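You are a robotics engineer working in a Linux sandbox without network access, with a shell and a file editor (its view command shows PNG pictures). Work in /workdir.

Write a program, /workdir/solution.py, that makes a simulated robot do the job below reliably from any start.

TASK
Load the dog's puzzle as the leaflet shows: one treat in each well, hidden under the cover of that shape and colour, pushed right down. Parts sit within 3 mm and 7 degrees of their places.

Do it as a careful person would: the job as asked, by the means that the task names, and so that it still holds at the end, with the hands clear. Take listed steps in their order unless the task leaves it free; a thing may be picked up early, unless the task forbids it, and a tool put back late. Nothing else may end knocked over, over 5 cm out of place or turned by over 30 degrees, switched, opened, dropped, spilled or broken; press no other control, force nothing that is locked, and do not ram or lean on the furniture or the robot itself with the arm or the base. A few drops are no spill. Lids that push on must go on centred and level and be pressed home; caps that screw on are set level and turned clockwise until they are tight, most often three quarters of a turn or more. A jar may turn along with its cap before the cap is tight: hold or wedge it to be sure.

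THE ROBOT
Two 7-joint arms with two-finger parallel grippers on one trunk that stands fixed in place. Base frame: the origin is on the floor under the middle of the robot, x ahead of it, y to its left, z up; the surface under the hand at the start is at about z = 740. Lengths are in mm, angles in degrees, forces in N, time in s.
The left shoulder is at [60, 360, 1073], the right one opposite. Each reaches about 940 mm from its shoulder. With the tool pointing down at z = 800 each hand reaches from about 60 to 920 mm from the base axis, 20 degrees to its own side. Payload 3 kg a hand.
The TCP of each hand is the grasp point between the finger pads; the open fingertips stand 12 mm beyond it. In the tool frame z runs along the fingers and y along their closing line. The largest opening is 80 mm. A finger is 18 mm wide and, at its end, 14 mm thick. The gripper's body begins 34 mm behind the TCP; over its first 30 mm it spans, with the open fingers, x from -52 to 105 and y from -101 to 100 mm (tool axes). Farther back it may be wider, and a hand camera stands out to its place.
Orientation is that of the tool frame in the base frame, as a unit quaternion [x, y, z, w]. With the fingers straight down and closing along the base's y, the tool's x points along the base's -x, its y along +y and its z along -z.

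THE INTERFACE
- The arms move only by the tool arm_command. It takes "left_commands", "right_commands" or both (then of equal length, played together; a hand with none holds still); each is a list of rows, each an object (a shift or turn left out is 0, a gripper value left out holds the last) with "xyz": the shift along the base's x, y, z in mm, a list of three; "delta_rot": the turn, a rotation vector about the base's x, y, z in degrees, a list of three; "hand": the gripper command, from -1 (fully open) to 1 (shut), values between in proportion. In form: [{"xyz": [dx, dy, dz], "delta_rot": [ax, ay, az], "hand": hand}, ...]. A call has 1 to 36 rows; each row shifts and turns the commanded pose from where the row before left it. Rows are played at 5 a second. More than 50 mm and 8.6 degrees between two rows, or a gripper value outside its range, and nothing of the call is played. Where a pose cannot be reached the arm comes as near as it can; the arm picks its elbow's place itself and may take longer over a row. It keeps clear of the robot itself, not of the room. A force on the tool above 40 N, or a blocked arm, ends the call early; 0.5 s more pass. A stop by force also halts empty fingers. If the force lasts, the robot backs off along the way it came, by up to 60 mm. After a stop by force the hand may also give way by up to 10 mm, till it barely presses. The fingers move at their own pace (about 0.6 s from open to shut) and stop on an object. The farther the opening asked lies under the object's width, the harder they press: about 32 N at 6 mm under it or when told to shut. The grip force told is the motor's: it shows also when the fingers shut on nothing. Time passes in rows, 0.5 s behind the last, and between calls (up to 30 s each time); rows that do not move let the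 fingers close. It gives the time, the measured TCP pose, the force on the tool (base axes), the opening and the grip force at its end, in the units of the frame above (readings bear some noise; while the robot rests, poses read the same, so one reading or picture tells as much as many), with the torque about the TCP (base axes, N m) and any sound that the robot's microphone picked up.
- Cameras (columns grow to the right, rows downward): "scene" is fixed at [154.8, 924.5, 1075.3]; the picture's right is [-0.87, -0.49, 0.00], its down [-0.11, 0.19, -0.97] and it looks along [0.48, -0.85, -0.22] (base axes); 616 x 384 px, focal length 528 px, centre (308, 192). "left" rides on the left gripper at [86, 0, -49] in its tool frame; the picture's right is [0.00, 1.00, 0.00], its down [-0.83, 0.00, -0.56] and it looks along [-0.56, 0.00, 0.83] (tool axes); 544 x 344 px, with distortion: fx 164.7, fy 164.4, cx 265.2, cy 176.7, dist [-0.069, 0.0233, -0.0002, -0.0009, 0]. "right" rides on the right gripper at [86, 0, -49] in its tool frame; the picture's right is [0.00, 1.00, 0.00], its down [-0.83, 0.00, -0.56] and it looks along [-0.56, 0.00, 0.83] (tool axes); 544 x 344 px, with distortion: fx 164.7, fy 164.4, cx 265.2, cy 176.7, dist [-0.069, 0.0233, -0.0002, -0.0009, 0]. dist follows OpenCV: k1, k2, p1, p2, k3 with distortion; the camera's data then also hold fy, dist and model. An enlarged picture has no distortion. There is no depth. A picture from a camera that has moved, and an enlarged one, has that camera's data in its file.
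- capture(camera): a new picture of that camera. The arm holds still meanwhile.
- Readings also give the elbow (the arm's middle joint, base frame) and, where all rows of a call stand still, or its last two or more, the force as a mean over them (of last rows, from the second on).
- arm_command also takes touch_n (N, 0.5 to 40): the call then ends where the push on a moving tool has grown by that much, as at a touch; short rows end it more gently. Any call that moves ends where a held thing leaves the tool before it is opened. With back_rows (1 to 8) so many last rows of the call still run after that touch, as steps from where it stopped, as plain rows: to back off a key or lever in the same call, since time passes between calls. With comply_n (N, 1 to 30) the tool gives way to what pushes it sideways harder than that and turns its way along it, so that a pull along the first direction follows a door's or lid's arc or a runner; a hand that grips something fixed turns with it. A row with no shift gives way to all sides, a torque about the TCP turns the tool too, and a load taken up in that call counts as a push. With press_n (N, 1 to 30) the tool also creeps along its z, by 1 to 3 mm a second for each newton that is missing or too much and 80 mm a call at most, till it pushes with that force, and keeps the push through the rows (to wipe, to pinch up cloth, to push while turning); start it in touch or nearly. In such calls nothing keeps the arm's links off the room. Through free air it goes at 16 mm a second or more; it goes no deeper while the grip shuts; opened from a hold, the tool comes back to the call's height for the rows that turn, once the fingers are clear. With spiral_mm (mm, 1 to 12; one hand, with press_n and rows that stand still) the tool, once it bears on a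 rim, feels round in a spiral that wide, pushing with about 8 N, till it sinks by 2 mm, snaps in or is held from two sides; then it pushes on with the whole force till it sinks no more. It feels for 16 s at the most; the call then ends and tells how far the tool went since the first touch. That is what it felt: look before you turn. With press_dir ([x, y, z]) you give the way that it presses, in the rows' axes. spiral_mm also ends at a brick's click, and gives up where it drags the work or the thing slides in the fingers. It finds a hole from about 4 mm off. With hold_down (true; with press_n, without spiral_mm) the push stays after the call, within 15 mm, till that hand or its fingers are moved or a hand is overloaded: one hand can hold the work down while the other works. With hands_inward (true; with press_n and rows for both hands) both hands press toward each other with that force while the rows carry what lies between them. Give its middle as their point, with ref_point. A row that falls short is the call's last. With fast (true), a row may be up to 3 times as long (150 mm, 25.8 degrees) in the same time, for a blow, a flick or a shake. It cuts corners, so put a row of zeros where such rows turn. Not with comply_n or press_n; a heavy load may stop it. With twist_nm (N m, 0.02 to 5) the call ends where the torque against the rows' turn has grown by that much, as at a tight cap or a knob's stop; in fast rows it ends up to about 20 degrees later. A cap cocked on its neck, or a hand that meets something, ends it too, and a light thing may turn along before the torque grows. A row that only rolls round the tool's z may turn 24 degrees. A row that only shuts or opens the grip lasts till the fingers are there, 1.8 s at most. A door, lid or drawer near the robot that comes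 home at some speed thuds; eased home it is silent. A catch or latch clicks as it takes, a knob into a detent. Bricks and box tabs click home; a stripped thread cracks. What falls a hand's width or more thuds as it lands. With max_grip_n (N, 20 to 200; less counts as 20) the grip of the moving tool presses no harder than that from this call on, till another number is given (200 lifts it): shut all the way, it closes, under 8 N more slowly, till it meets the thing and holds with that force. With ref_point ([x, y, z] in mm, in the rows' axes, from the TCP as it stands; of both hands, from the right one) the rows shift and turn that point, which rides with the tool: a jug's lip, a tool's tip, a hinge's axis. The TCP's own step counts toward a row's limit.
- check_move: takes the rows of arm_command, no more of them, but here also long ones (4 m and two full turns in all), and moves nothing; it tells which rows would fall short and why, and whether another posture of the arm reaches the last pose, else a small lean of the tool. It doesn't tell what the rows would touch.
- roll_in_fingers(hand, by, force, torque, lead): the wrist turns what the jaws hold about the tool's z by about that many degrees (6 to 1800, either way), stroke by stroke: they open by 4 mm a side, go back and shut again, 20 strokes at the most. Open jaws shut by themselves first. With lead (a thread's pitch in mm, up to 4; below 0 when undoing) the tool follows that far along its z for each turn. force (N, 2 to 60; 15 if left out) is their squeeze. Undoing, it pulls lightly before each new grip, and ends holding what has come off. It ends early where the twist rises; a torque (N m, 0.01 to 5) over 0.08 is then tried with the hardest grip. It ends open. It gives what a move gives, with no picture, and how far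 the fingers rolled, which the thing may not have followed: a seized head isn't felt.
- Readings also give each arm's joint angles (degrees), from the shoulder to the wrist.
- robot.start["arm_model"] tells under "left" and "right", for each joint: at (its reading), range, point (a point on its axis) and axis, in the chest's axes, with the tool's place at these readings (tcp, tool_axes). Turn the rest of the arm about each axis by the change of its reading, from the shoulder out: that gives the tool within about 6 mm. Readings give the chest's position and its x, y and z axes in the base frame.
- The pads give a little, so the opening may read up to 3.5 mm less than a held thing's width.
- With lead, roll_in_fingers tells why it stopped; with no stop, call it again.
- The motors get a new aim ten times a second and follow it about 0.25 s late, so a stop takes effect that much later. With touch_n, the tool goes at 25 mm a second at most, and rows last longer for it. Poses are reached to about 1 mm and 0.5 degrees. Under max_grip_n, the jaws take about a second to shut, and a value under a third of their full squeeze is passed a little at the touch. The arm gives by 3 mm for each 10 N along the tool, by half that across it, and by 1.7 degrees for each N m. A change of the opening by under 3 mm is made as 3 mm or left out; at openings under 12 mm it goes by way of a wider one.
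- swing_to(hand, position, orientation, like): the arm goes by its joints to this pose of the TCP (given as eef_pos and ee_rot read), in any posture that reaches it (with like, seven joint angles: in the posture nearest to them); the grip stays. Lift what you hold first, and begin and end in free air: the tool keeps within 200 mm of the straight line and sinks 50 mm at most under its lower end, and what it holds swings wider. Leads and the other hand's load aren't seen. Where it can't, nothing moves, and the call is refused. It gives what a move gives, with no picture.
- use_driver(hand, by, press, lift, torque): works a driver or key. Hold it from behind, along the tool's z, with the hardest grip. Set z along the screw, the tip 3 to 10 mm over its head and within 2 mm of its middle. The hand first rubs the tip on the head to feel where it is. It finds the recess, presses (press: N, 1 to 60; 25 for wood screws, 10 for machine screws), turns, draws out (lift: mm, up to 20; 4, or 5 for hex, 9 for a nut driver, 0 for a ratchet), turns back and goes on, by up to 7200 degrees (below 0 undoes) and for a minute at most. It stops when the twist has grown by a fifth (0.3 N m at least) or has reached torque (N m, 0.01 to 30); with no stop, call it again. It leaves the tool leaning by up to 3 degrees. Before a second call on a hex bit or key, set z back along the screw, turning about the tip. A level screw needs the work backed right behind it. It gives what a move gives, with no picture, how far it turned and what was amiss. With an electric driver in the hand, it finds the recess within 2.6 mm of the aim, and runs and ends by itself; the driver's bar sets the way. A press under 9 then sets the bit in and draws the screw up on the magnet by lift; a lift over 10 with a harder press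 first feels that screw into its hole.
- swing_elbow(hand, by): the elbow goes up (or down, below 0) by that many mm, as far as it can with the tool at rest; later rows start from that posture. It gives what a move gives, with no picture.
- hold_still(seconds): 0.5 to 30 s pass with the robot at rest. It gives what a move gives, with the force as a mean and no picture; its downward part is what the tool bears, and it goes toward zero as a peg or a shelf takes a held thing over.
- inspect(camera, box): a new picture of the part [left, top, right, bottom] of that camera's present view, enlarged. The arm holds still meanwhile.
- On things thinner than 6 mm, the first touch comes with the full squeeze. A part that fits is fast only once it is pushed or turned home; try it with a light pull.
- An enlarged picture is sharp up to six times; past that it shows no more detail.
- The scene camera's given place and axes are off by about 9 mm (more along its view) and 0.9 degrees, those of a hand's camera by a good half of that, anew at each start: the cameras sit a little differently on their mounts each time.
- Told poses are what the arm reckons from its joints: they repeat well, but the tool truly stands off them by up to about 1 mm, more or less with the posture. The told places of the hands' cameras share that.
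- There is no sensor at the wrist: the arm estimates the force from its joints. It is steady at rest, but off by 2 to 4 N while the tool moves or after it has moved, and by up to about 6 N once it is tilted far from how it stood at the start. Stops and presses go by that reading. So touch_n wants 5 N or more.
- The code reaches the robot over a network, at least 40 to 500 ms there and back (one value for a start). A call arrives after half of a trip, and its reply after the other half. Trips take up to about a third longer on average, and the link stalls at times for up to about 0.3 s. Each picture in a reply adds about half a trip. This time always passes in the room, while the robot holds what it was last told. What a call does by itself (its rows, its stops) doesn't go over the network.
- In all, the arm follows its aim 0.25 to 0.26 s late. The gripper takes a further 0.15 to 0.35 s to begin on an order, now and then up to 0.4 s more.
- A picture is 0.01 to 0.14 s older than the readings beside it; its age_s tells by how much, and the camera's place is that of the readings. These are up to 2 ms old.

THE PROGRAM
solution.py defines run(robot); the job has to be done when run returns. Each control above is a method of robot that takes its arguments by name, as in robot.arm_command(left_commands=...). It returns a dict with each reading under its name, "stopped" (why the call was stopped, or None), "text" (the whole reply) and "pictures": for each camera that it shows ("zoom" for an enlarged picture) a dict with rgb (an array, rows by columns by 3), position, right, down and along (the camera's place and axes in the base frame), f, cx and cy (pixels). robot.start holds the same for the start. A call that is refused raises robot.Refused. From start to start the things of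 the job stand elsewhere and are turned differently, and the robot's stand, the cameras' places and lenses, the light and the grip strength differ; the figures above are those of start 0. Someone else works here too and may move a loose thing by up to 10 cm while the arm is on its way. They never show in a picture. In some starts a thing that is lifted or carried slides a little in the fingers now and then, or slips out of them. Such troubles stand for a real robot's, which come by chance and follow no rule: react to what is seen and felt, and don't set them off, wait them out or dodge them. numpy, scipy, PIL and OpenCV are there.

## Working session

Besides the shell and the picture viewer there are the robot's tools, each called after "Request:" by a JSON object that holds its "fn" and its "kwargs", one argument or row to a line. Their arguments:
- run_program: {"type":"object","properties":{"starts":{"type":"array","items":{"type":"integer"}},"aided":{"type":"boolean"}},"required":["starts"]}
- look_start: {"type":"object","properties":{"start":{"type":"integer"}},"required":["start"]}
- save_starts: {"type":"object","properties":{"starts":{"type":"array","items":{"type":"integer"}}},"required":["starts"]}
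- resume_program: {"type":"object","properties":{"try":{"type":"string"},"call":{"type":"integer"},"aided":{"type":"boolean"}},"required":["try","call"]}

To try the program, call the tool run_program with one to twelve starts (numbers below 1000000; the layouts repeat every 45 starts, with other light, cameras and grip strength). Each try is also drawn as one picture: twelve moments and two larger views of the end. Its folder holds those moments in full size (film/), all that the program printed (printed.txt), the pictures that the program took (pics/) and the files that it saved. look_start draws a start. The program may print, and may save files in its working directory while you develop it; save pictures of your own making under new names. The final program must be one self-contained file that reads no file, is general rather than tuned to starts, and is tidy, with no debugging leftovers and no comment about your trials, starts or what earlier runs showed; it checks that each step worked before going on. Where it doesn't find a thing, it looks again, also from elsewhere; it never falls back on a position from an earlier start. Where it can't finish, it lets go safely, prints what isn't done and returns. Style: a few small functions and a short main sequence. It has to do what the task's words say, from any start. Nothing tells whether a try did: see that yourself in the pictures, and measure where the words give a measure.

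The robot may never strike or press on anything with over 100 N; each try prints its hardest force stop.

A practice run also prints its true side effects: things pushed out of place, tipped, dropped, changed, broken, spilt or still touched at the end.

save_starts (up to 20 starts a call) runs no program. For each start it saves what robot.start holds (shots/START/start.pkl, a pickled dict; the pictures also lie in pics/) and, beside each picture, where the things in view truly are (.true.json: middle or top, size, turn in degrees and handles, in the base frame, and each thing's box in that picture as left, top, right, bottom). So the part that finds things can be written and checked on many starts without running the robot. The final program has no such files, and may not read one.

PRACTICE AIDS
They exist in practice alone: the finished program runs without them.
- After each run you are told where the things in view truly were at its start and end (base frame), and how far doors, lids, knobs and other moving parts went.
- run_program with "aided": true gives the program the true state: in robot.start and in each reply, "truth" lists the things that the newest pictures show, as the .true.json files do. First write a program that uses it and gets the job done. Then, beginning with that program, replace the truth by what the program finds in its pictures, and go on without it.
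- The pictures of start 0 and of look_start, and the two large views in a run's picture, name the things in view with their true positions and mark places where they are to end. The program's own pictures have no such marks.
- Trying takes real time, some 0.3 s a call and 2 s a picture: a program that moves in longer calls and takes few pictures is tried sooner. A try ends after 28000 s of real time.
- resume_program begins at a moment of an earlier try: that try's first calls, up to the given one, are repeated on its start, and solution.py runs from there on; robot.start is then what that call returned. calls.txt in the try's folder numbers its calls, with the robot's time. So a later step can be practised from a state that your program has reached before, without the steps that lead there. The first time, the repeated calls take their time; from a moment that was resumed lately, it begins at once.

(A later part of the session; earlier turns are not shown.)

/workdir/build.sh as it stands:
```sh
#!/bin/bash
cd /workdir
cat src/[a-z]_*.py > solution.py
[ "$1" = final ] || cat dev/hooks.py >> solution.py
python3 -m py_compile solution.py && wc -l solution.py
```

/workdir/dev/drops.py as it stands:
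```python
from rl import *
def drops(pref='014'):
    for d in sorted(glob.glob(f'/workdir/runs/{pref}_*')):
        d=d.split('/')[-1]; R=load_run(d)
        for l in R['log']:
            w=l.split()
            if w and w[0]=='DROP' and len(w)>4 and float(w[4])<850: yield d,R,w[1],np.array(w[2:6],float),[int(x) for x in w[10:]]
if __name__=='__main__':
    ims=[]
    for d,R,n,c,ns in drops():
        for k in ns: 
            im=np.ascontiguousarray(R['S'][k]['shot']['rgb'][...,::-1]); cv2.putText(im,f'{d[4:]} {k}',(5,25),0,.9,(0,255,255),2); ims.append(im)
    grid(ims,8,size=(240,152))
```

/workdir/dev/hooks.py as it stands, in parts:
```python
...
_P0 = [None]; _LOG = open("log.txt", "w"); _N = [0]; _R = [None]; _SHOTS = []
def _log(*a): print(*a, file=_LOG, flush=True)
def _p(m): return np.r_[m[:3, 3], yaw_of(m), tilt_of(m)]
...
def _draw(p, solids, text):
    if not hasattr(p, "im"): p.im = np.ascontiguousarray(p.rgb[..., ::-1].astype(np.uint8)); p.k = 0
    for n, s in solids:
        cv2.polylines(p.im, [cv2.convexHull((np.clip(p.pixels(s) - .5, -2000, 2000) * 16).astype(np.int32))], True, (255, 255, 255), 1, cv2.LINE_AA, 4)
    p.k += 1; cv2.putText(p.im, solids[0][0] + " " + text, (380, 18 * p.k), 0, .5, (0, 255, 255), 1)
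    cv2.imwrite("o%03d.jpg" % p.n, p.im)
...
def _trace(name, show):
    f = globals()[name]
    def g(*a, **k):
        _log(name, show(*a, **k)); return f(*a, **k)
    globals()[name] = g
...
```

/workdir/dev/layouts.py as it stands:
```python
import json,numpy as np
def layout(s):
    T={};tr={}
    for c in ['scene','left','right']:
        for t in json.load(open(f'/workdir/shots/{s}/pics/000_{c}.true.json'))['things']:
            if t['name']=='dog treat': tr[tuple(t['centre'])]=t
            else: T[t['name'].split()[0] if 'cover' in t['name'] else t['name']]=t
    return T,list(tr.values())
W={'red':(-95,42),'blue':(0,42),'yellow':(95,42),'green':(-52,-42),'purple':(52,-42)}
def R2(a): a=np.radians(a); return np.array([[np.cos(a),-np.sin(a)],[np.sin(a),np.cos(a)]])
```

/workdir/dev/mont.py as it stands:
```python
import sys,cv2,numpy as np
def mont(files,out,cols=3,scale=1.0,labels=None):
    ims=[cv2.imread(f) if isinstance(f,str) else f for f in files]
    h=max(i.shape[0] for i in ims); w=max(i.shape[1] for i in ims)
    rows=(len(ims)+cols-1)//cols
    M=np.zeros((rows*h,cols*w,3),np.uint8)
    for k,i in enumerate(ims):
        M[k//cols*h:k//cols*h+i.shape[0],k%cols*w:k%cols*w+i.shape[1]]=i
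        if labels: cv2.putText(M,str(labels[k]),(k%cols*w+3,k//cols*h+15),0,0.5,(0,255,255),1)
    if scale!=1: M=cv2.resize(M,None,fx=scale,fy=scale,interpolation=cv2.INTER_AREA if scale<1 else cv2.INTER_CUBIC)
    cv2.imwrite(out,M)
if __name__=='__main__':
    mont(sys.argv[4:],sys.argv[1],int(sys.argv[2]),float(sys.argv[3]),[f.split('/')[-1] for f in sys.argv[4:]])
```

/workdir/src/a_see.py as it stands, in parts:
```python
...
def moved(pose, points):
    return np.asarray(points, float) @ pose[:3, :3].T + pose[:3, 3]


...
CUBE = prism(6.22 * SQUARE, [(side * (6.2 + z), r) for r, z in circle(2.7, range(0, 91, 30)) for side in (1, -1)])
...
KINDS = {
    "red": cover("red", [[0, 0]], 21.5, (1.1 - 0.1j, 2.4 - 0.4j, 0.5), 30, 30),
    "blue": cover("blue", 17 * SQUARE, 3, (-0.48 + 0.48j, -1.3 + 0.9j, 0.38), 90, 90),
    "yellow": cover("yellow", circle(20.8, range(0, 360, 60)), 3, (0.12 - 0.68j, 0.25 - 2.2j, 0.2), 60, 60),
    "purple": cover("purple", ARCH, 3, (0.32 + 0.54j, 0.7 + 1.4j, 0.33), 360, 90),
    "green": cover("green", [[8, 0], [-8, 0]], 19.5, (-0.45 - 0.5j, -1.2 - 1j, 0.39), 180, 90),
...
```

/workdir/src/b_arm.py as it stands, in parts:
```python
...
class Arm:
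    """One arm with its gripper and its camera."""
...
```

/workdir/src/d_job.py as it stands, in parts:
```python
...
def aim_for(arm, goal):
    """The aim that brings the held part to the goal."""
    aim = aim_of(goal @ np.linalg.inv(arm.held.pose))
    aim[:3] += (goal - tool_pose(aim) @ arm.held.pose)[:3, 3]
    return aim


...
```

```bash
cd /workdir && cat src/d_job.py
```

```text
# ---------------------------------------------------------------- looking the table over

VIEWPOINTS = [(0, 470, 330), (0, 610, 200), (1, 600, -170), (1, 460, -90),
              (0, 430, 90), (0, 580, 540), (1, 520, -380), (0, 700, 30)]


def views(scene):
    """Yields an arm and its picture from one viewpoint after the other."""
    for index, x, y in VIEWPOINTS:
        arm = scene.arms[index]
        travel(scene, arm, [x, y, LOOKOUT, 0, 0])
        yield arm, arm.look()


def go_over_board(scene, arm, twist):
    offset = scene.board[:2, 3] - arm.shoulder[:2]
    spot = arm.shoulder[:2] + offset * min(1, 680 / np.linalg.norm(offset))
    travel(scene, arm, [*spot, 950, arm.bearing(spot) + arm.side * (twist - 25), 0])


def calibrate_camera(scene, arm):
    """Looks at the board from three sides, to correct both the camera's mount and the board's pose."""
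    pictures = []
    for twist in (70, 0, -70):
        go_over_board(scene, arm, twist)
        pictures.append(arm.look(moved(scene.board, prism(np.zeros((1, 2)), [(5, 135)]))))
    correction, board, match = calibrate(pictures, scene.board)
    if match < 0.5:
        raise Setback("the wells can't be made out")
    arm.correction, scene.board = correction, board


def table_like(picture):
    logs = cv2.medianBlur(np.log(picture.rgb.mean(axis=2) + 8), 3)
    grey = np.abs(picture.chroma) < 0.2
    usual = np.nanmedian(picture.spread(np.where(grey, logs, np.nan), level(TABLE))[30:150, 150:350])
    return grey & (np.abs(logs - usual) < 0.3)


def map_table(scene):
    """Finds the board, the leaflets and the parts, and tells bare table from clutter."""
    seen = []
    for view in views(scene):
        seen.append(view)
        pictures = [picture for _, picture in seen]
        if len(seen) >= 4 and (board := spot_board(pictures)) is not None:
            break
    else:
        raise Setback("the board is nowhere to be seen")
    scene.board, scene.loose = board, []
    for arm in reversed(scene.arms):
        calibrate_camera(scene, arm)
    for arm, picture in seen:
        picture.correct(arm.correction)
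    scene.leaflets = spot_leaflets(pictures, scene.board)
    find_parts(scene)
    coloured = seen_mean([p.spread(np.abs(p.chroma) > 0.3, level(TABLE + 15)) for p in pictures]) > 0.9
    scene.clutter = coloured & (grown(scene.heights(), 21) <= TABLE)
    scene.bare = seen_mean([picture.spread(table_like(picture), level(TABLE)) for picture in pictures]) > 0.6
    scene.mapped = True


def guess_parts(scene, picture):
    """Blobs that have the colour and the size of a missing part."""
    ground, taken = tops([moved(scene.board, SLAB)]), grown(scene.heights(), 6) > RIM + 11
    return [Part(name, upright(*GRID[cell], max(ground[cell], TRAY if name == "treat" else TABLE) + kind.half))
            for name, kind in KINDS.items() if scene.missing(name)
            for cell in islice(peaks(spot_parts(picture, name, ground) * ~taken, 0.3, 2 * kind.half), 12)]


def wanted(scene, part, ruled_out=()):
    known = [other for other in [*scene.parts(), *ruled_out] if other.name == part.name]
    return scene.missing(part.name) and all(apart(part.pose, other.pose) > 14 for other in known)


def examine(scene, guess):
    """Looks at a part from as many sides as an arm can get to. Returns its pose, whichever way up, and the match."""
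    planner, centre = Planner(scene, guess), guess.pose[:3, 3]

    def aims(arm):
        for twist in (-130, -45, 45, 130):
            yaw = arm.bearing(centre) - 45 * arm.side + twist
            options = [(*centre[:2] - back * heading(yaw), centre[2] + 85, yaw, 0) for back in (65, 20, 110, -20, 160)]
            yield from islice((aim for aim in options if planner.strain(arm, 80, *aim) < np.inf), 1)

    arm = max(scene.arms, key=lambda arm: len(list(aims(arm))) + arm.side * centre[1] / 5000)
    pictures = []
    for aim in aims(arm):
        travel(scene, arm, aim)
        arm.set_gap(80)
        pictures.append(arm.look(around(points_of(guess), 26)))
    own_rim = [scene.rim(guess.name)] if guess.name in WELLS else []
    return fit_fallen(pictures, guess.name, guess.pose, own_rim) if pictures else (guess.pose, 0)


def find_parts(scene):
    """Goes from viewpoint to viewpoint until every part that is still to be loaded has been measured."""
    ruled_out = []
    for arm, picture in views(scene):
        guesses = guess_parts(scene, picture)
        for guess in guesses:
            if wanted(scene, guess) and guess.name not in scene.handled - {"treat"}:
                pose, match = fit_standing(arm.look(around(points_of(guess), 18)), guess.name, guess.pose)
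                if match > 0.7 and wanted(scene, Part(guess.name, pose)):
                    scene.loose.append(Part(guess.name, pose))
        for guess in guesses:
            is_clutter = scene.clutter[tuple(cells(guess.pose[:2, 3]))]
            if wanted(scene, guess, ruled_out) and guess.name in scene.handled and not is_clutter:
                pose, match = examine(scene, guess)
                if match > 0.48 and wanted(scene, Part(guess.name, pose)):
                    scene.loose.append(Part(guess.name, pose, examined=True))
                ruled_out.append(guess)
        if not any(map(scene.missing, KINDS)):
            break


# ---------------------------------------------------------------- measuring and checking

def glare(picture, part):
    """A cover's upper half, where it is seen at so flat an angle that it mirrors the room."""
    eye = picture.eye(upright(*part.pose[:3, 3]))
    points = points_of(part) - part.pose[:3, 3]
    flat = part.name != "treat" and eye[2] - KINDS[part.name].half < np.hypot(*eye[:2])
    return [points[points[:, 2] > 0] * [1.05, 1.05, 1] + part.pose[:3, 3]] if flat else []


def measure(picture, part, sigma=(6, 6, 2, 0.2, 0.2, 8), axes=np.eye(4), in_the_way=()):
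    """The part as this picture shows it near the pose where it is expected, or None."""
    pose = part.pose
    for reaches in ([14, 8], [4, 2, 1.5]):
        hidden = [*in_the_way, *glare(picture, Part(part.name, pose))]
        pose, match = fit([picture], [(part.name, KINDS[part.name].solid)], pose, sigma, reaches, axes, hidden)
    return Part(part.name, pose) if match > 0.5 else None


def remeasure(scene, arm, part):
    if part.examined:
        return part
    if not (seen := measure(arm.look(around(points_of(part), 16)), part)):
        raise Setback(f"the {KINDS[part.name].label} is not where it was")
    scene.loose = [seen if other is part else other for other in scene.loose]
    return seen


def measure_well(scene, picture, well, in_the_way=()):
    """The pose of the well's floor as this picture shows it."""
    pose, match = fit([picture], [(well, KINDS[well].rim)], scene.floor(well), [4, 4, 0.7, 0.1, 0.1, 0.7],
                      [10, 5, 3, 2, 1.5], in_the_way=in_the_way)
    if match < 0.4:
        scene.mapped = False
        raise Setback(f"the {well} well is not where it was")
    return pose


def sits_right(picture, name, floor, slack, in_the_way=()):
    """Whether the picture shows the part in the middle of that well, and square to it."""
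    expected = Part(name, floor @ upright(0, 0, KINDS[name].half))
    seen = measure(picture, expected, (6, 6, 0.2, 0.2, 0.2, 8 if name == "treat" else 1), in_the_way=in_the_way)
    return seen and apart(seen.pose, floor) < slack and abs(wrap(yaw_of(seen.pose) - yaw_of(floor), 90)) < 2.5 * slack


def review(scene):
    """Looks at each loaded well once more, and takes back the steps that no longer hold."""
    arm = scene.arms[0]
    go_over_board(scene, arm, 0)
    for well in [well for name, well in sorted(scene.loaded) if name == "treat"]:
        name = well if (well, well) in scene.loaded else "treat"
        part = points_of(Part(name, scene.seat(name, well)))
        picture = arm.look(around(np.vstack([scene.rim(well), part]), 10))
        floor = measure_well(scene, picture, well, [part])
        if not sits_right(picture, name, floor, 2.4 if name == "treat" else 5, [scene.rim(well)] * (name == well)):
            scene.loaded.discard((name, well))


# ---------------------------------------------------------------- handling the parts

def pick(scene, part, seat):
    """Grips the part, measuring it anew from over it and before the fingers close. Returns the route to take."""
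    for _ in range(3):
        route, expected = plan(scene, part, seat), part.pose
        arm, size = route.arm, width(part.name, route.grip.turn)
        travel(scene, arm, at_height(taking_aim(part.pose, route.grip), HOVER))
        arm.set_gap(size + OPENING)
        part = remeasure(scene, arm, part)
        if apart(part.pose, expected) < 8:
            break
    aim = taking_aim(part.pose, route.grip)
    arm.go(at_height(aim, HOVER), at_height(aim, aim[2] + 45), stride=25)
    arm.go(aim, stride=8, touch_n=9)
    part = remeasure(scene, arm, part)
    aim = taking_aim(part.pose, route.grip)
    if np.linalg.norm(aim[:3] - arm.aim[:3]) > 1.5:
        arm.go(aim, stride=2, touch_n=9)
    arm.shut()
    scene.handled.add(part.name)
    if abs(arm.gap - size) > 8:
        arm.set_gap(size + OPENING)
        raise Setback(f"the fingers did not get hold of the {KINDS[part.name].label}")
    arm.held, arm.taken_from = Part(part.name, np.linalg.inv(grip_pose(part.pose, route.grip)) @ part.pose), part.pose
    scene.loose = [other for other in scene.loose if other is not part]
    return route


def in_hand(arm):
    return Part(arm.held.name, arm.tool @ arm.held.pose)


def aim_for(arm, goal):
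    """The aim that brings the held part to the goal."""
    aim = aim_of(goal @ np.linalg.inv(arm.held.pose))
    aim[:3] += (goal - tool_pose(aim) @ arm.held.pose)[:3, 3]
    return aim


def lower(arm, aim, z):
    """Goes down over the aim to that height, or until the held part touches."""
    arm.go(at_height(aim, arm.aim[2]), at_height(aim, aim[2] + 14), stride=15)
    arm.move(at_height(aim, z), stride=1.5, touch_n=6)


def release(arm, rise):
    arm.set_gap(arm.gap + 14)
    arm.lift(arm.aim[2] + rise)


def set_down(scene, arm, goal):
    aim = aim_for(arm, goal)
    travel(scene, arm, at_height(aim, aim[2] + 45))
    lower(arm, aim, aim[2] - 4)
    release(arm, 80)


def line_up(scene, arm, well, goal):
    """Carries the held part over its well and measures both. Returns the picture, the well's floor and the aim."""
    name, aim = arm.held.name, aim_for(arm, goal)
    travel(scene, arm, at_height(aim, max(HOVER, aim[2] + 5.2 * KINDS[name].half)))
    picture = arm.look(np.vstack([around(points_of(in_hand(arm)), 3), around(scene.rim(well), 8)]))
    if not (seen := measure(picture, in_hand(arm), (4, 0.7, 3, 0.7, 4, 1), axes=arm.tool)):
        raise Setback(f"the {KINDS[name].label} sits badly in the fingers")
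    arm.held = Part(name, np.linalg.inv(arm.tool) @ seen.pose)
    floor = measure_well(scene, picture, well, [points_of(seen)])
    seats = alike(name, floor @ upright(0, 0, KINDS[name].half))
    return picture, floor, aim_for(arm, min(seats, key=lambda seat: abs(wrap(yaw_of(seat) - yaw_of(goal)))))


def put_treat(scene, arm, well, goal):
    _, _, aim = line_up(scene, arm, well, goal)
    lower(arm, aim, depth := max(aim[2] - 0.7, RIM + 13.5))
    if arm.aim[2] > depth + 7:
        raise Setback(f"something is in the way in the {well} well")
    release(arm, 68)
    picture = arm.look(around(scene.rim(well), 12))
    if not sits_right(picture, "treat", measure_well(scene, picture, well), 1.8):
        raise Setback(f"the treat is not squarely in the {well} well")


def put_cover(scene, arm, well, goal):
    for _ in range(3):
        picture, floor, aim = line_up(scene, arm, well, goal)
        if not sits_right(picture, "treat", floor, 4.5, [points_of(in_hand(arm))]):
            raise Setback(f"the treat is no longer in the middle of the {well} well")
        lower(arm, aim, aim[2] - 0.7)
        if arm.aim[2] > aim[2] + 1:
            arm.press(10)
        if arm.aim[2] < aim[2] + 5.5:
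            release(arm, 35)
            return push_home(arm, well, floor)
    raise Setback(f"the {well} cover does not go into its well")


def push_home(arm, well, floor):
    """Presses on the cover with the closed fingertips, harder each time, until it is felt to be right down."""
    aim = np.array([*floor[:2, 3], BOARD + 2 * KINDS[well].half, *arm.aim[3:]])
    aim[:3] -= 12 * tool_pose(aim)[:3, 2] - [0, 0, 9 * abs(np.sin(np.radians(aim[4])))]
    arm.set_gap(13)
    arm.move(at_height(aim, aim[2] + 14), at_height(aim, aim[2] - 2), stride=4, touch_n=7)
    for force in (14, 22, 30):
        arm.press(force)
        if (high := arm.aim[2] - aim[2]) < 1.5:
            break
    arm.lift()
    if abs(high) > 2.5:
        raise Setback(f"the {well} cover is not right down")


# ---------------------------------------------------------------- the job

def load(scene, name, well):
    """Does one step of the leaflet, or brings its part nearer to where the step can be done."""
    if scene.missing(name):
        find_parts(scene)
    seat, parts = scene.seat(name, well), [part for part in scene.loose if part.name == name]
    if not parts:
        raise Setback(f"no {KINDS[name].label} was found")
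    route = pick(scene, min(parts, key=lambda part: apart(part.pose, seat)), seat)
    if apart(route.goal, seat) > 1:
        set_down(scene, route.arm, route.goal)
    else:
        (put_treat if name == "treat" else put_cover)(scene, route.arm, well, route.goal)
        scene.loaded.add((name, well))


def clear_hands(scene):
    """Puts back what a hand still holds, and raises both."""
    for arm in scene.arms:
        if arm.held:
            set_down(scene, arm, arm.taken_from)
        arm.lift()


def recover(scene, name):
    """Makes sure of the board and of what is in it, and forgets where the parts of that kind were."""
    clear_hands(scene)
    scene.loose = [part for part in scene.loose if part.name != name]
    if not scene.mapped:
        map_table(scene)
    if scene.loaded:
        review(scene)


def run(robot):
    scene, tries, unsure = Scene(robot), Counter(), True
    while scene.to_do() and tries[step := scene.to_do()[0]] < TRIES:
        tries[step] += 1
        if tries[step] > 3:
            scene.handled.add(step[0])
        try:
            if unsure:
                recover(scene, step[0])
            unsure = False
            load(scene, *scene.to_do()[0])
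            if not scene.to_do():
                review(scene)
        except Setback as setback:
            print(f"Looking again: {setback}.")
            unsure = True
    with suppress(Setback):
        clear_hands(scene)
        for arm in scene.arms:
            park(arm)
    for name, well in scene.to_do():
        print(f"Not done: the {KINDS[name].label} is not in the {well} well.")
```

```bash
cd /workdir && cat dev/hooks.py dev/drop_data.py dev/t_plan.py dev/rl.py
```

```text
# ==== development hooks
import time as _time, pickle as _pickle, traceback as _tb
np.set_printoptions(suppress=True, linewidth=220, precision=1)
_P0 = [None]; _LOG = open("log.txt", "w"); _N = [0]; _R = [None]; _SHOTS = []
def _log(*a): print(*a, file=_LOG, flush=True)
def _p(m): return np.r_[m[:3, 3], yaw_of(m), tilt_of(m)]
_fit = fit
def fit(pictures, solids, pose, sigma, reaches, *a, **k):
    out, match = _fit(pictures, solids, pose, sigma, reaches, *a, **k)
    if reaches[-1] > 5: _P0[0] = pose; return out, match
    if _P0[0] is not None: pose, _P0[0] = _P0[0], None
    who = _tb.extract_stack(limit=4)
    if who[-2].name not in ("fit_standing", "<listcomp>", "<genexpr>"):
        p = pictures[0]
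        _log("   fit", who[-3].name, who[-2].name, solids[0][0], _p(pose), "d", _p(out) - _p(pose), "match %.2f" % match, "pic", p.n)
        _draw(p, [(n, moved(out, s)) for n, s in solids], "%.2f" % match)
    return out, match
def _draw(p, solids, text):
    if not hasattr(p, "im"): p.im = np.ascontiguousarray(p.rgb[..., ::-1].astype(np.uint8)); p.k = 0
    for n, s in solids:
        cv2.polylines(p.im, [cv2.convexHull((np.clip(p.pixels(s) - .5, -2000, 2000) * 16).astype(np.int32))], True, (255, 255, 255), 1, cv2.LINE_AA, 4)
    p.k += 1; cv2.putText(p.im, solids[0][0] + " " + text, (380, 18 * p.k), 0, .5, (0, 255, 255), 1)
    cv2.imwrite("o%03d.jpg" % p.n, p.im)
_fs = fit_standing
def fit_standing(picture, name, pose):
    out, match = _fs(picture, name, pose)
    _log("   standing", name, _p(pose), "->", _p(out), "match %.2f" % match, "pic", picture.n); _draw(picture, [(name, moved(out, KINDS[name].solid))], "%.2f" % match)
    return out, match
_look = Arm.look
def look(self, points=None):
    p = _look(self, points); _N[0] += 1; p.n = _N[0]
    _SHOTS.append(dict(n=p.n, arm=self.name, shot=p.shot, correction=self.correction, tool=p.tool, gap=p.gap, cast=p.cast, truth=_T[0]))
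    if points is None: cv2.imwrite("o%03d.jpg" % p.n, p.rgb[..., ::-1].astype(np.uint8)); _log("   wide", p.n)
    return p
Arm.look = look
_T = [None]
_cmd = Arm.command
def command(self, rows, **o):
    try: return _cmd(self, rows, **o)
    finally:
        r = self.reading; _T[0] = r.get("truth")
        _log("  %s t%.0f n%d" % (self.name[0].upper(), r["clock"], len(rows)), o or "", self.aim, "gap", self.gap, "F", r[self.name + "_ft_force"], "J", np.round(r[self.name + "_joint angles"]).astype(int), (r["stopped"] or "")[:110])
Arm.command = command
def _trace(name, show):
    f = globals()[name]
    def g(*a, **k):
        _log(name, show(*a, **k)); return f(*a, **k)
    globals()[name] = g
_trace("load", lambda s, n, w: (n, w)); _trace("recover", lambda s: ""); _trace("find_parts", lambda s: "")
_trace("lower", lambda a, g: (_p(g), aim_for(a, g))); _trace("push_home", lambda a, w, g: "")
_plan = plan
def plan(scene, part, seat):
    r = _plan(scene, part, seat); _log(" plan", part.name, _p(part.pose), r.arm.name, r.grip, "goal", _p(r.goal), "cost %.1f" % r.cost); return r
_cal = calibrate
def calibrate(p, b):
    c, b, m = _cal(p, b); _log("calibrate", c[:3, 3], _p(b), m); return c, b, m
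_si = Setback.__init__
def _init(self, m): _si(self, m); _log("SETBACK", m, "pic", _N[0])
Setback.__init__ = _init
_sc = Scene.__init__
def _sinit(self, robot): _sc(self, robot); _R[0] = self
Scene.__init__ = _sinit
_run = run
def run(robot):
    t0 = _time.time()
    try: _run(robot)
    finally:
        s = _R[0]; _log("END", len(s.loaded), "pics", _N[0], "real", round(_time.time() - t0), "leaflets", [_p(l) for l in s.leaflets])
        _pickle.dump(dict(shots=_SHOTS, board=s.board, leaflets=s.leaflets, bare=s.bare, clutter=s.clutter), open("shots.pkl", "wb"))

def _views(scene, spot, z):
    planner = Planner(scene, Part("blue", upright(*spot, z)))
    def stands(arm):
        for twist in (-130, -45, 45, 130):
            yaw = arm.bearing(spot) - 45 * arm.side + twist
            aims = [(*(spot - circle(back, [yaw])[0]), z + 105, yaw, 0) for back in (40, 0, 100)]
            yield from islice((aim for aim in aims if planner.strain(arm, aim) < np.inf), 1)
    arm = max(scene.arms, key=lambda arm: len(list(stands(arm))) - np.linalg.norm(spot - arm.shoulder[:2]) / 1000)
    out = []
    for aim in stands(arm):
        travel(scene, arm, aim); arm.set_gap(80)
        out.append(arm.look(block((-38, 38), (-38, 38), (-25, 25)) + [*spot, z]).n)
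    return out
def _run(robot):
    rng = np.random.default_rng(int(abs(robot.start["left_eef_pos"][0] * 10)))
    scene = Scene(robot); recover(scene)
    for name in WELLS:
        try:
            part = [p for p in scene.loose if p.name == name][0]
            route = pick(scene, part, scene.seat(name, name)); arm = route.arm
            on_board = rng.random() < 0.5 and apart(route.goal, scene.seat(name, name)) < 1
            spot = route.goal[:2, 3] + rng.normal(0, 14, 2) if on_board else scene.free_spots(None)[rng.integers(3)]
            travel(scene, arm, [*spot, rng.uniform(850, 900), arm.aim[3], rng.choice([-1, 1]) * rng.uniform(10, 45)])
            arm.set_gap(80); arm.command([STILL] * 5)
            travel(scene, arm, [*(spot - [40, 0]), 1000, 0, 0])
            T = [t for t in robot.capture(camera=arm.name)["truth"] if t["name"].startswith(name)]
            if not T: _log("DROP", name, "unseen"); continue
            c = np.array(T[0]["centre"], float)
            _log("DROP", name, *c, T[0]["yaw"], *T[0]["size"], "pics", *_views(scene, c[:2], c[2]))
            scene.loose.append(Part(name, upright(*c)))
        except Setback as e:
            for arm in scene.arms: arm.held = None; arm.lift()
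import sys,time,pickle; sys.path[:0]=['/workdir/dev']
from layouts import layout
exec(''.join(open(f'/workdir/src/{f}.py').read() for f in ['a_see','b_arm','c_plan']))
np.set_printoptions(suppress=True,linewidth=200,precision=1)
class Rb: pass
def scene_of(s):
    r=Rb(); r.start=pickle.load(open(f'/workdir/shots/{s}/start.pkl','rb')); sc=Scene(r); T,tr=layout(s); b=T['puzzle board']
    sc.board=upright(*b['centre'][:2],BOARD,b['yaw'])
    sc.loose=[Part(k,upright(*T[k]['centre'],T[k]['yaw'])) for k in WELLS]+[Part('treat',upright(*t['centre'],t['yaw'])) for t in tr]
    LF={4:(901,231,-4),11:(937,186,-8),5:(877,243,0),9:(943,276,2),10:(826,129,-2),20:(868,192,0),30:(832,378,-4)}
    if 'puzzle leaflet' in T: l=T['puzzle leaflet']; sc.leaflets=[upright(*l['centre'][:2],TABLE,l['yaw']+90)@upright(-96.5,0,0)]
    elif s in LF: sc.leaflets=[upright(*LF[s][:2],TABLE,LF[s][2])]
    f=T['feeder']['centre']
    sc.clutter=np.linalg.norm(GRID-f[:2],axis=-1)<75
    tc=np.mean([t['centre'][:2] for t in tr],0)
    sc.bare=(GRID[...,0]>f[0]-385)&(np.linalg.norm(GRID-tc,axis=-1)>115)&(GRID[...,1]>f[1]-120)&(np.linalg.norm(GRID-f[:2],axis=-1)>85)
    return sc
def chain(sc,part,seat,every=False):
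    o=''
    for k in range(4):
        t0=time.time()
        try: r=plan(sc,part,seat)
        except Setback as e: o+=f' {part.name}:NONE'; sc.loose=[p for p in sc.loose if p is not part]; break
        sc.loose=[p for p in sc.loose if p is not part]
        direct=apart(r.goal,seat)<1
        if every or r.grip.lean or not direct or (part.name=='green' and r.grip.turn%180): o+=f' {part.name[0]}:{r.arm.name[0].upper()}{tuple(r.grip)}{"" if direct else ">"+str(r.goal[:2,3])}'+(f'[{time.time()-t0:.0f}s]' if time.time()-t0>3 else '')
        if direct: break
        part=Part(part.name,r.goal); sc.loose.append(part)
    return o
if __name__=='__main__':
  for s in map(int,sys.argv[1:]) if sys.argv[1:] else range(40):
    sc=scene_of(s); o=''
    for name,well in STEPS:
        seat=sc.seat(name,well); c=[p for p in sc.loose if p.name==name]
        if c: o+=chain(sc,min(c,key=lambda p:apart(p.pose,seat)),seat)
        sc.loaded.add((name,well))
    if o: print(s,o,flush=True)
import sys,time,pickle,re,glob; sys.path[:0]=['/workdir/dev']
exec(''.join(open(f).read() for f in sorted(glob.glob('/workdir/src/[a-z]_*.py'))))
from mont import mont
np.set_printoptions(suppress=True,linewidth=200,precision=2)
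def load_run(d):
    R=pickle.load(open(f'/workdir/runs/{d}/shots.pkl','rb')); R['log']=open(f'/workdir/runs/{d}/log.txt').read().splitlines()
    R['S']={s['n']:s for s in R['shots']}; return R
def P(R,n):
    s=R['S'][n]; return Picture(s['shot'],s['correction'],s['tool'],s['gap'],s['cast'])
def fits(R):
    for l in R['log']:
        m=re.match(r'\s+fit (\S+) (\S+) (\w+) \[(.*?)\] d \[(.*?)\] match (\S+) pic (\d+)',l)
        if m: yield dict(who=m[1],fn=m[2],name=m[3],p=np.array(m[4].split(),float),d=np.array(m[5].split(),float),match=float(m[6]),n=int(m[7]))
def draw(p,solids,text=''):
    im=np.ascontiguousarray(p.rgb[...,::-1].astype(np.uint8))
    for s in solids: cv2.polylines(im,[cv2.convexHull((np.clip(p.pixels(s)-.5,-2000,2000)*16).astype(np.int32))],True,(255,255,255),1,cv2.LINE_AA,4)
    cv2.putText(im,text,(300,18),0,.5,(0,255,255),1); return im
def show(p,name,pose,hide=(),text='',solid=None):
    pts=moved(p.from_base@pose,KINDS[name].solid if solid is None else solid); sh=p.share(name); o=Outline(p,sh,p.clear(hide),pts,1.5)
    im=np.ascontiguousarray(np.clip(p.rgb[...,::-1]*1.5,0,255).astype(np.uint8)); e=np.zeros(o.SAMPLES); e[o.found]=o.misses(pts)
    for q,v,f,m in zip(o.spots(pts),o.visible,o.found,e):
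        c=(128,128,128) if not v else (0,0,255) if not f else (0,255,0) if abs(m)<max(.8,1.2*o.scale) else (0,255,255)
        cv2.circle(im,tuple(int(x) for x in q),2,c,-1)
    cv2.putText(im,text,(5,18),0,.5,(0,255,255),1)
    s=cv2.resize((sh*255).astype(np.uint8),None,fx=.35,fy=.35); im[-s.shape[0]:,:s.shape[1]]=s[...,None]; return im
def grid(ims,cols,out='/workdir/dev/m.png',size=(544,346)):
    ims=[cv2.resize(i,size) for i in ims]; ims+=[np.zeros_like(ims[0])]*(-len(ims)%cols)
    cv2.imwrite(out,np.vstack([np.hstack(ims[i:i+cols]) for i in range(0,len(ims),cols)]))
```

```bash
cd /workdir && python3 - <<'EOF'
s=open('dev/hooks.py').read()
s=s.replace('''    if who[-2].name not in ("fit_standing", "<listcomp>", "<genexpr>"):''','''    if who[-2].name not in ("fit_standing", "<listcomp>", "<genexpr>", "fits"):''')
s=s.replace('''_trace("recover", lambda s: "")''','''_trace("recover", lambda s, n: n); _trace("review", lambda s: ""); _trace("set_down", lambda s, a, g: _p(g))''')
s=s.replace('''_trace("lower", lambda a, g: (_p(g), aim_for(a, g)))''','''_trace("lower", lambda a, aim, z: (aim, round(z, 1)))''')
s=s.replace('''_look = Arm.look''','''_ff = fit_fallen
def fit_fallen(pictures, name, pose, w):
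    out, match = _ff(pictures, name, pose, w); _P0[0] = None
    _log("   fallen", name, _p(pose), "->", _p(out), "match %.2f" % match, "pics", [p.n for p in pictures])
    for p in pictures: _draw(p, [(name, moved(out, KINDS[name].solid)), (name, moved(out, KINDS[name].lip if name != "treat" else CUBE))], "%.2f" % match)
    return out, match
_sr = sits_right
def sits_right(p, name, floor, slack, *a):
    r = _sr(p, name, floor, slack, *a); _log("   sits", name, slack, bool(r)); return r
_look = Arm.look''')
open('dev/hooks.py','w').write(s)
EOF
./build.sh; cat dev/layouts.py; cat dev/t11.py; python3 dev/t_plan.py 30 34
```

```text
1184 solution.py
import json,numpy as np
def layout(s):
    T={};tr={}
    for c in ['scene','left','right']:
        for t in json.load(open(f'/workdir/shots/{s}/pics/000_{c}.true.json'))['things']:
            if t['name']=='dog treat': tr[tuple(t['centre'])]=t
            else: T[t['name'].split()[0] if 'cover' in t['name'] else t['name']]=t
    return T,list(tr.values())
W={'red':(-95,42),'blue':(0,42),'yellow':(95,42),'green':(-52,-42),'purple':(52,-42)}
def R2(a): a=np.radians(a); return np.array([[np.cos(a),-np.sin(a)],[np.sin(a),np.cos(a)]])
from drops import *
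rng=np.random.default_rng(0); ims=[]
for d,R,n,c,ns in drops():
    ps=[P(R,k) for k in ns]; t0=time.time(); g=upright(*(c[:3]+rng.uniform(-10,10,3)))
    rim=moved(R['board']@upright(*WELLS[n],0),KINDS[n].rim)
    pose,m=fit_fallen(ps,n,g,[rim]); h=hollow_below(ps,n,pose)
    print(d,n,pose[:3,3]-c[:3],'tilt %.0f match %.2f hollow %.2f'%(tilt_of(pose),m,h),'%.1fs'%(time.time()-t0))
    if m<.75: ims+=[show(p,n,pose,[rim]) for p in ps]
grid(ims,4,size=(480,305))
30  blue:NONE
34  r:R(60, 0, 0, 0)>[679.  27.] blue:NONE
```

Request:
{"fn": "run_program", "kwargs": {
  "starts": [5,14,1,9]
}}

```text
start 5: the program ran to its end; ended at 995 s after 453 calls; force stops 0; side effects: none; picture: runs/015_start5/film.png
truly, at the start (base frame, mm): puzzle board middle [664.0, 169.0, 759.0], turned -8.0 degrees; dog treat middle [629.0, 452.0, 753.0], turned -102.0 degrees; red round cover middle [575.0, -224.0, 759.0], turned 163.0 degrees; dog treat middle [627.0, 400.0, 753.0], turned -98.0 degrees; blue square cover middle [752.0, -70.0, 759.0], turned 104.0 degrees; dog treat middle [694.0, 450.0, 753.0], turned -84.0 degrees; yellow hexagonal cover middle [681.0, -55.0, 759.0], turned -30.0 degrees; dog treat middle [692.0, 398.0, 753.0], turned -90.0 degrees; green oval cover middle [435.0, -100.0, 759.0], turned 82.0 degrees; dog treat middle [758.0, 422.0, 753.0], turned -101.0 degrees; purple arched cover middle [816.0, 11.0, 759.0], turned -168.0 degrees; feeder cover middle [670.0, -355.0, 754.0], turned -90.0 degrees; ant moat middle [815.0, -345.0, 753.0], turned -90.0 degrees; hanger rod middle [815.0, -440.0, 795.0], turned 90.0 degrees; nectar dish middle [690.0, -580.0, 774.0], turned -90.0 degrees; treat plate middle [693.0, 424.0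, 746.0], turned -92.0 degrees
truly, at the end (base frame, mm): puzzle board middle [664.0, 168.0, 759.0], turned -8.0 degrees; dog treat middle [605.0, 134.0, 779.0], turned -98.0 degrees; red round cover middle [574.0, 221.0, 789.0], turned 130.0 degrees; dog treat middle [576.0, 222.0, 779.0], turned -98.0 degrees; blue square cover middle [670.0, 208.0, 789.0], turned 82.0 degrees; dog treat middle [710.0, 123.0, 779.0], turned -98.0 degrees; yellow hexagonal cover middle [681.0, -48.0, 761.0], turned 55.0 degrees; green oval cover middle [435.0, -100.0, 759.0], turned 82.0 degrees; dog treat middle [762.0, 194.0, 779.0], turned -98.0 degrees; purple arched cover middle [816.0, 11.0, 759.0], turned -168.0 degrees; nectar dish middle [690.0, -580.0, 774.0], turned -90.0 degrees; feeder cover middle [670.0, -355.0, 754.0], turned -90.0 degrees; treat plate middle [693.0, 424.0, 746.0], turned -92.0 degrees
Looking again: the yellow cover slipped out of the fingers.
Looking again: a move of the left arm was refused: row 1 steps farther than a row can; nothing moved.
Looking again: a move of the left arm was refused: row 1 steps farther than a row can; nothing moved.
Looking again: a move of the left arm was refused: row 1 steps farther than a row can; nothing moved.
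Looking again: a move of the left arm was refused: row 1 steps farther than a row can; nothing moved.
Not done: the yellow cover is not in the yellow well.
Not done: the purple cover is not in the purple well.
Not done: the green cover is not in the green well.

start 14: the program ran to its end; ended at 1096 s after 513 calls; force stops 0; side effects: none; picture: runs/015_start14/film.png
truly, at the start (base frame, mm): puzzle board middle [564.0, 192.0, 759.0], turned 36.0 degrees; dog treat middle [556.0, 490.0, 753.0], turned -85.0 degrees; red round cover middle [688.0, -166.0, 759.0], turned 99.0 degrees; dog treat middle [569.0, 440.0, 753.0], turned -81.0 degrees; blue square cover middle [846.0, -82.0, 759.0], turned -47.0 degrees; dog treat middle [619.0, 507.0, 753.0], turned -68.0 degrees; yellow hexagonal cover middle [517.0, -44.0, 759.0], turned -91.0 degrees; dog treat middle [632.0, 457.0, 753.0], turned -73.0 degrees; green oval cover middle [389.0, -80.0, 759.0], turned -126.0 degrees; dog treat middle [688.0, 499.0, 753.0], turned -85.0 degrees; purple arched cover middle [652.0, -66.0, 759.0], turned -47.0 degrees; feeder cover middle [620.0, -305.0, 754.0], turned -90.0 degrees; hanger rod middle [765.0, -390.0, 795.0], turned 90.0 degrees; ant moat middle [765.0, -295.0, 753.0], turned -90.0 degrees; nectar dish middle [640.0, -530.0, 774.0], turned -90.0 degrees; puzzle leaflet middle [876.0, 208.0, 873.0], turned -88.0 degrees
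truly, at the end (base frame, mm): puzzle board middle [564.0, 192.0, 759.0], turned 36.0 degrees; red round cover middle [463.0, 170.0, 789.0], turned 106.0 degrees; blue square cover middle [525.0, 170.0, 795.0], turned -166.0 degrees; yellow hexagonal cover middle [617.0, 280.0, 789.0], turned -85.0 degrees; dog treat middle [539.0, 226.0, 779.0], turned -55.0 degrees; green oval cover middle [547.0, 128.0, 789.0], turned -144.0 degrees; purple arched cover middle [629.0, 190.0, 789.0], turned 36.0 degrees; treat plate middle [625.0, 482.0, 746.0], turned -75.0 degrees; nectar dish middle [640.0, -530.0, 774.0], turned -90.0 degrees; feeder flower middle [605.0, -695.0, 746.0], turned -21.0 degrees; feeder flower middle [535.0, -765.0, 746.0], turned -67.0 degrees; feeder cover middle [620.0, -305.0, 754.0], turned -90.0 degrees
Looking again: the treat is not where it was.
Looking again: the blue cover slipped out of the fingers.
Looking again: the blue cover slipped out of the fingers.
Looking again: the blue cover slipped out of the fingers.
Looking again: there is no way to grip the blue cover.
Looking again: there is no way to grip the blue cover.
Not done: the blue cover is not in the blue well.

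start 1: the program ran to its end; ended at 951 s after 504 calls; force stops 1, the hardest at 40 N; side effects: none; picture: runs/015_start1/film.png
truly, at the start (base frame, mm): puzzle board middle [688.0, 156.0, 759.0], turned -1.0 degrees; dog treat middle [662.0, 396.0, 753.0], turned -97.0 degrees; red round cover middle [834.0, -193.0, 759.0], turned -139.0 degrees; dog treat middle [664.0, 344.0, 753.0], turned -94.0 degrees; blue square cover middle [854.0, -26.0, 759.0], turned 88.0 degrees; dog treat middle [727.0, 399.0, 753.0], turned -80.0 degrees; yellow hexagonal cover middle [613.0, -51.0, 759.0], turned 82.0 degrees; dog treat middle [729.0, 347.0, 753.0], turned -86.0 degrees; green oval cover middle [626.0, -187.0, 759.0], turned -121.0 degrees; dog treat middle [793.0, 375.0, 753.0], turned -97.0 degrees; purple arched cover middle [699.0, -34.0, 759.0], turned -154.0 degrees; feeder cover middle [720.0, -355.0, 754.0], turned -90.0 degrees; treat plate middle [728.0, 373.0, 746.0], turned -88.0 degrees; ant moat middle [865.0, -345.0, 753.0], turned -90.0 degrees; hanger rod middle [865.0, -440.0, 795.0], turned 90.0 degrees; puzzle leaflet middle [1026.0, 91.0, 873.0], turned -96.0 degrees
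truly, at the end (base frame, mm): puzzle board middle [687.0, 156.0, 759.0], turned -1.0 degrees; red round cover middle [592.0, 198.0, 789.0], turned -139.0 degrees; blue square cover middle [688.0, 196.0, 789.0], turned 89.0 degrees; yellow hexagonal cover middle [783.0, 194.0, 789.0], turned 59.0 degrees; green oval cover middle [635.0, 115.0, 789.0], turned 179.0 degrees; purple arched cover middle [739.0, 114.0, 789.0], turned -1.0 degrees

start 9: the program ran to its end; ended at 2785 s after 1097 calls; force stops 0; side effects: none; picture: runs/015_start9/film.png
truly, at the start (base frame, mm): puzzle board middle [572.0, 262.0, 759.0], turned -5.0 degrees; dog treat middle [585.0, 518.0, 753.0], turned -76.0 degrees; red round cover middle [739.0, -61.0, 759.0], turned 168.0 degrees; dog treat middle [606.0, 471.0, 753.0], turned -73.0 degrees; blue square cover middle [862.0, 51.0, 759.0], turned 143.0 degrees; dog treat middle [645.0, 544.0, 753.0], turned -59.0 degrees; yellow hexagonal cover middle [642.0, 85.0, 759.0], turned -161.0 degrees; dog treat middle [666.0, 497.0, 753.0], turned -64.0 degrees; green oval cover middle [663.0, -37.0, 759.0], turned -148.0 degrees; dog treat middle [715.0, 547.0, 753.0], turned -76.0 degrees; purple arched cover middle [763.0, 100.0, 759.0], turned -112.0 degrees; feeder cover middle [720.0, -255.0, 754.0], turned -90.0 degrees; ant moat middle [865.0, -245.0, 753.0], turned -90.0 degrees; hanger rod middle [865.0, -340.0, 795.0], turned 90.0 degrees; nectar dish middle [740.0, -480.0, 774.0], turned -90.0 degrees; treat plate middle [655.0, 521.0, 746.0], turned -66.0 degrees
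truly, at the end (base frame, mm): puzzle board middle [572.0, 262.0, 759.0], turned -5.0 degrees; red round cover middle [482.0, 310.0, 789.0], turned 178.0 degrees; dog treat middle [575.0, 301.0, 779.0], turned -94.0 degrees; blue square cover middle [886.0, 56.0, 760.0], turned -33.0 degrees; dog treat middle [621.0, 218.0, 779.0], turned -95.0 degrees; yellow hexagonal cover middle [642.0, 85.0, 759.0], turned -161.0 degrees; dog treat middle [670.0, 294.0, 779.0], turned -95.0 degrees; green oval cover middle [663.0, -37.0, 759.0], turned -148.0 degrees; dog treat middle [517.0, 226.0, 779.0], turned -95.0 degrees; purple arched cover middle [763.0, 100.0, 759.0], turned -112.0 degrees; treat plate middle [655.0, 521.0, 746.0], turned -66.0 degrees; feeder flower middle [635.0, -715.0, 746.0], turned -67.0 degrees
Looking again: the left arm was stopped on its way.
Looking again: the blue cover slipped out of the fingers.
Looking again: the red cover slipped out of the fingers.
Looking again: no treat was found.
Looking again: no treat was found.
Looking again: no treat was found.
Looking again: no treat was found.
Looking again: no treat was found.
Looking again: there is no way to grip the treat.
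Looking again: no treat was found.
Looking again: no treat was found.
Looking again: no treat was found.
Not done: the treat is not in the red well.
Not done: the red cover is not in the red well.
Not done: the blue cover is not in the blue well.
Not done: the yellow cover is not in the yellow well.
Not done: the purple cover is not in the purple well.
Not done: the green cover is not in the green well.
```

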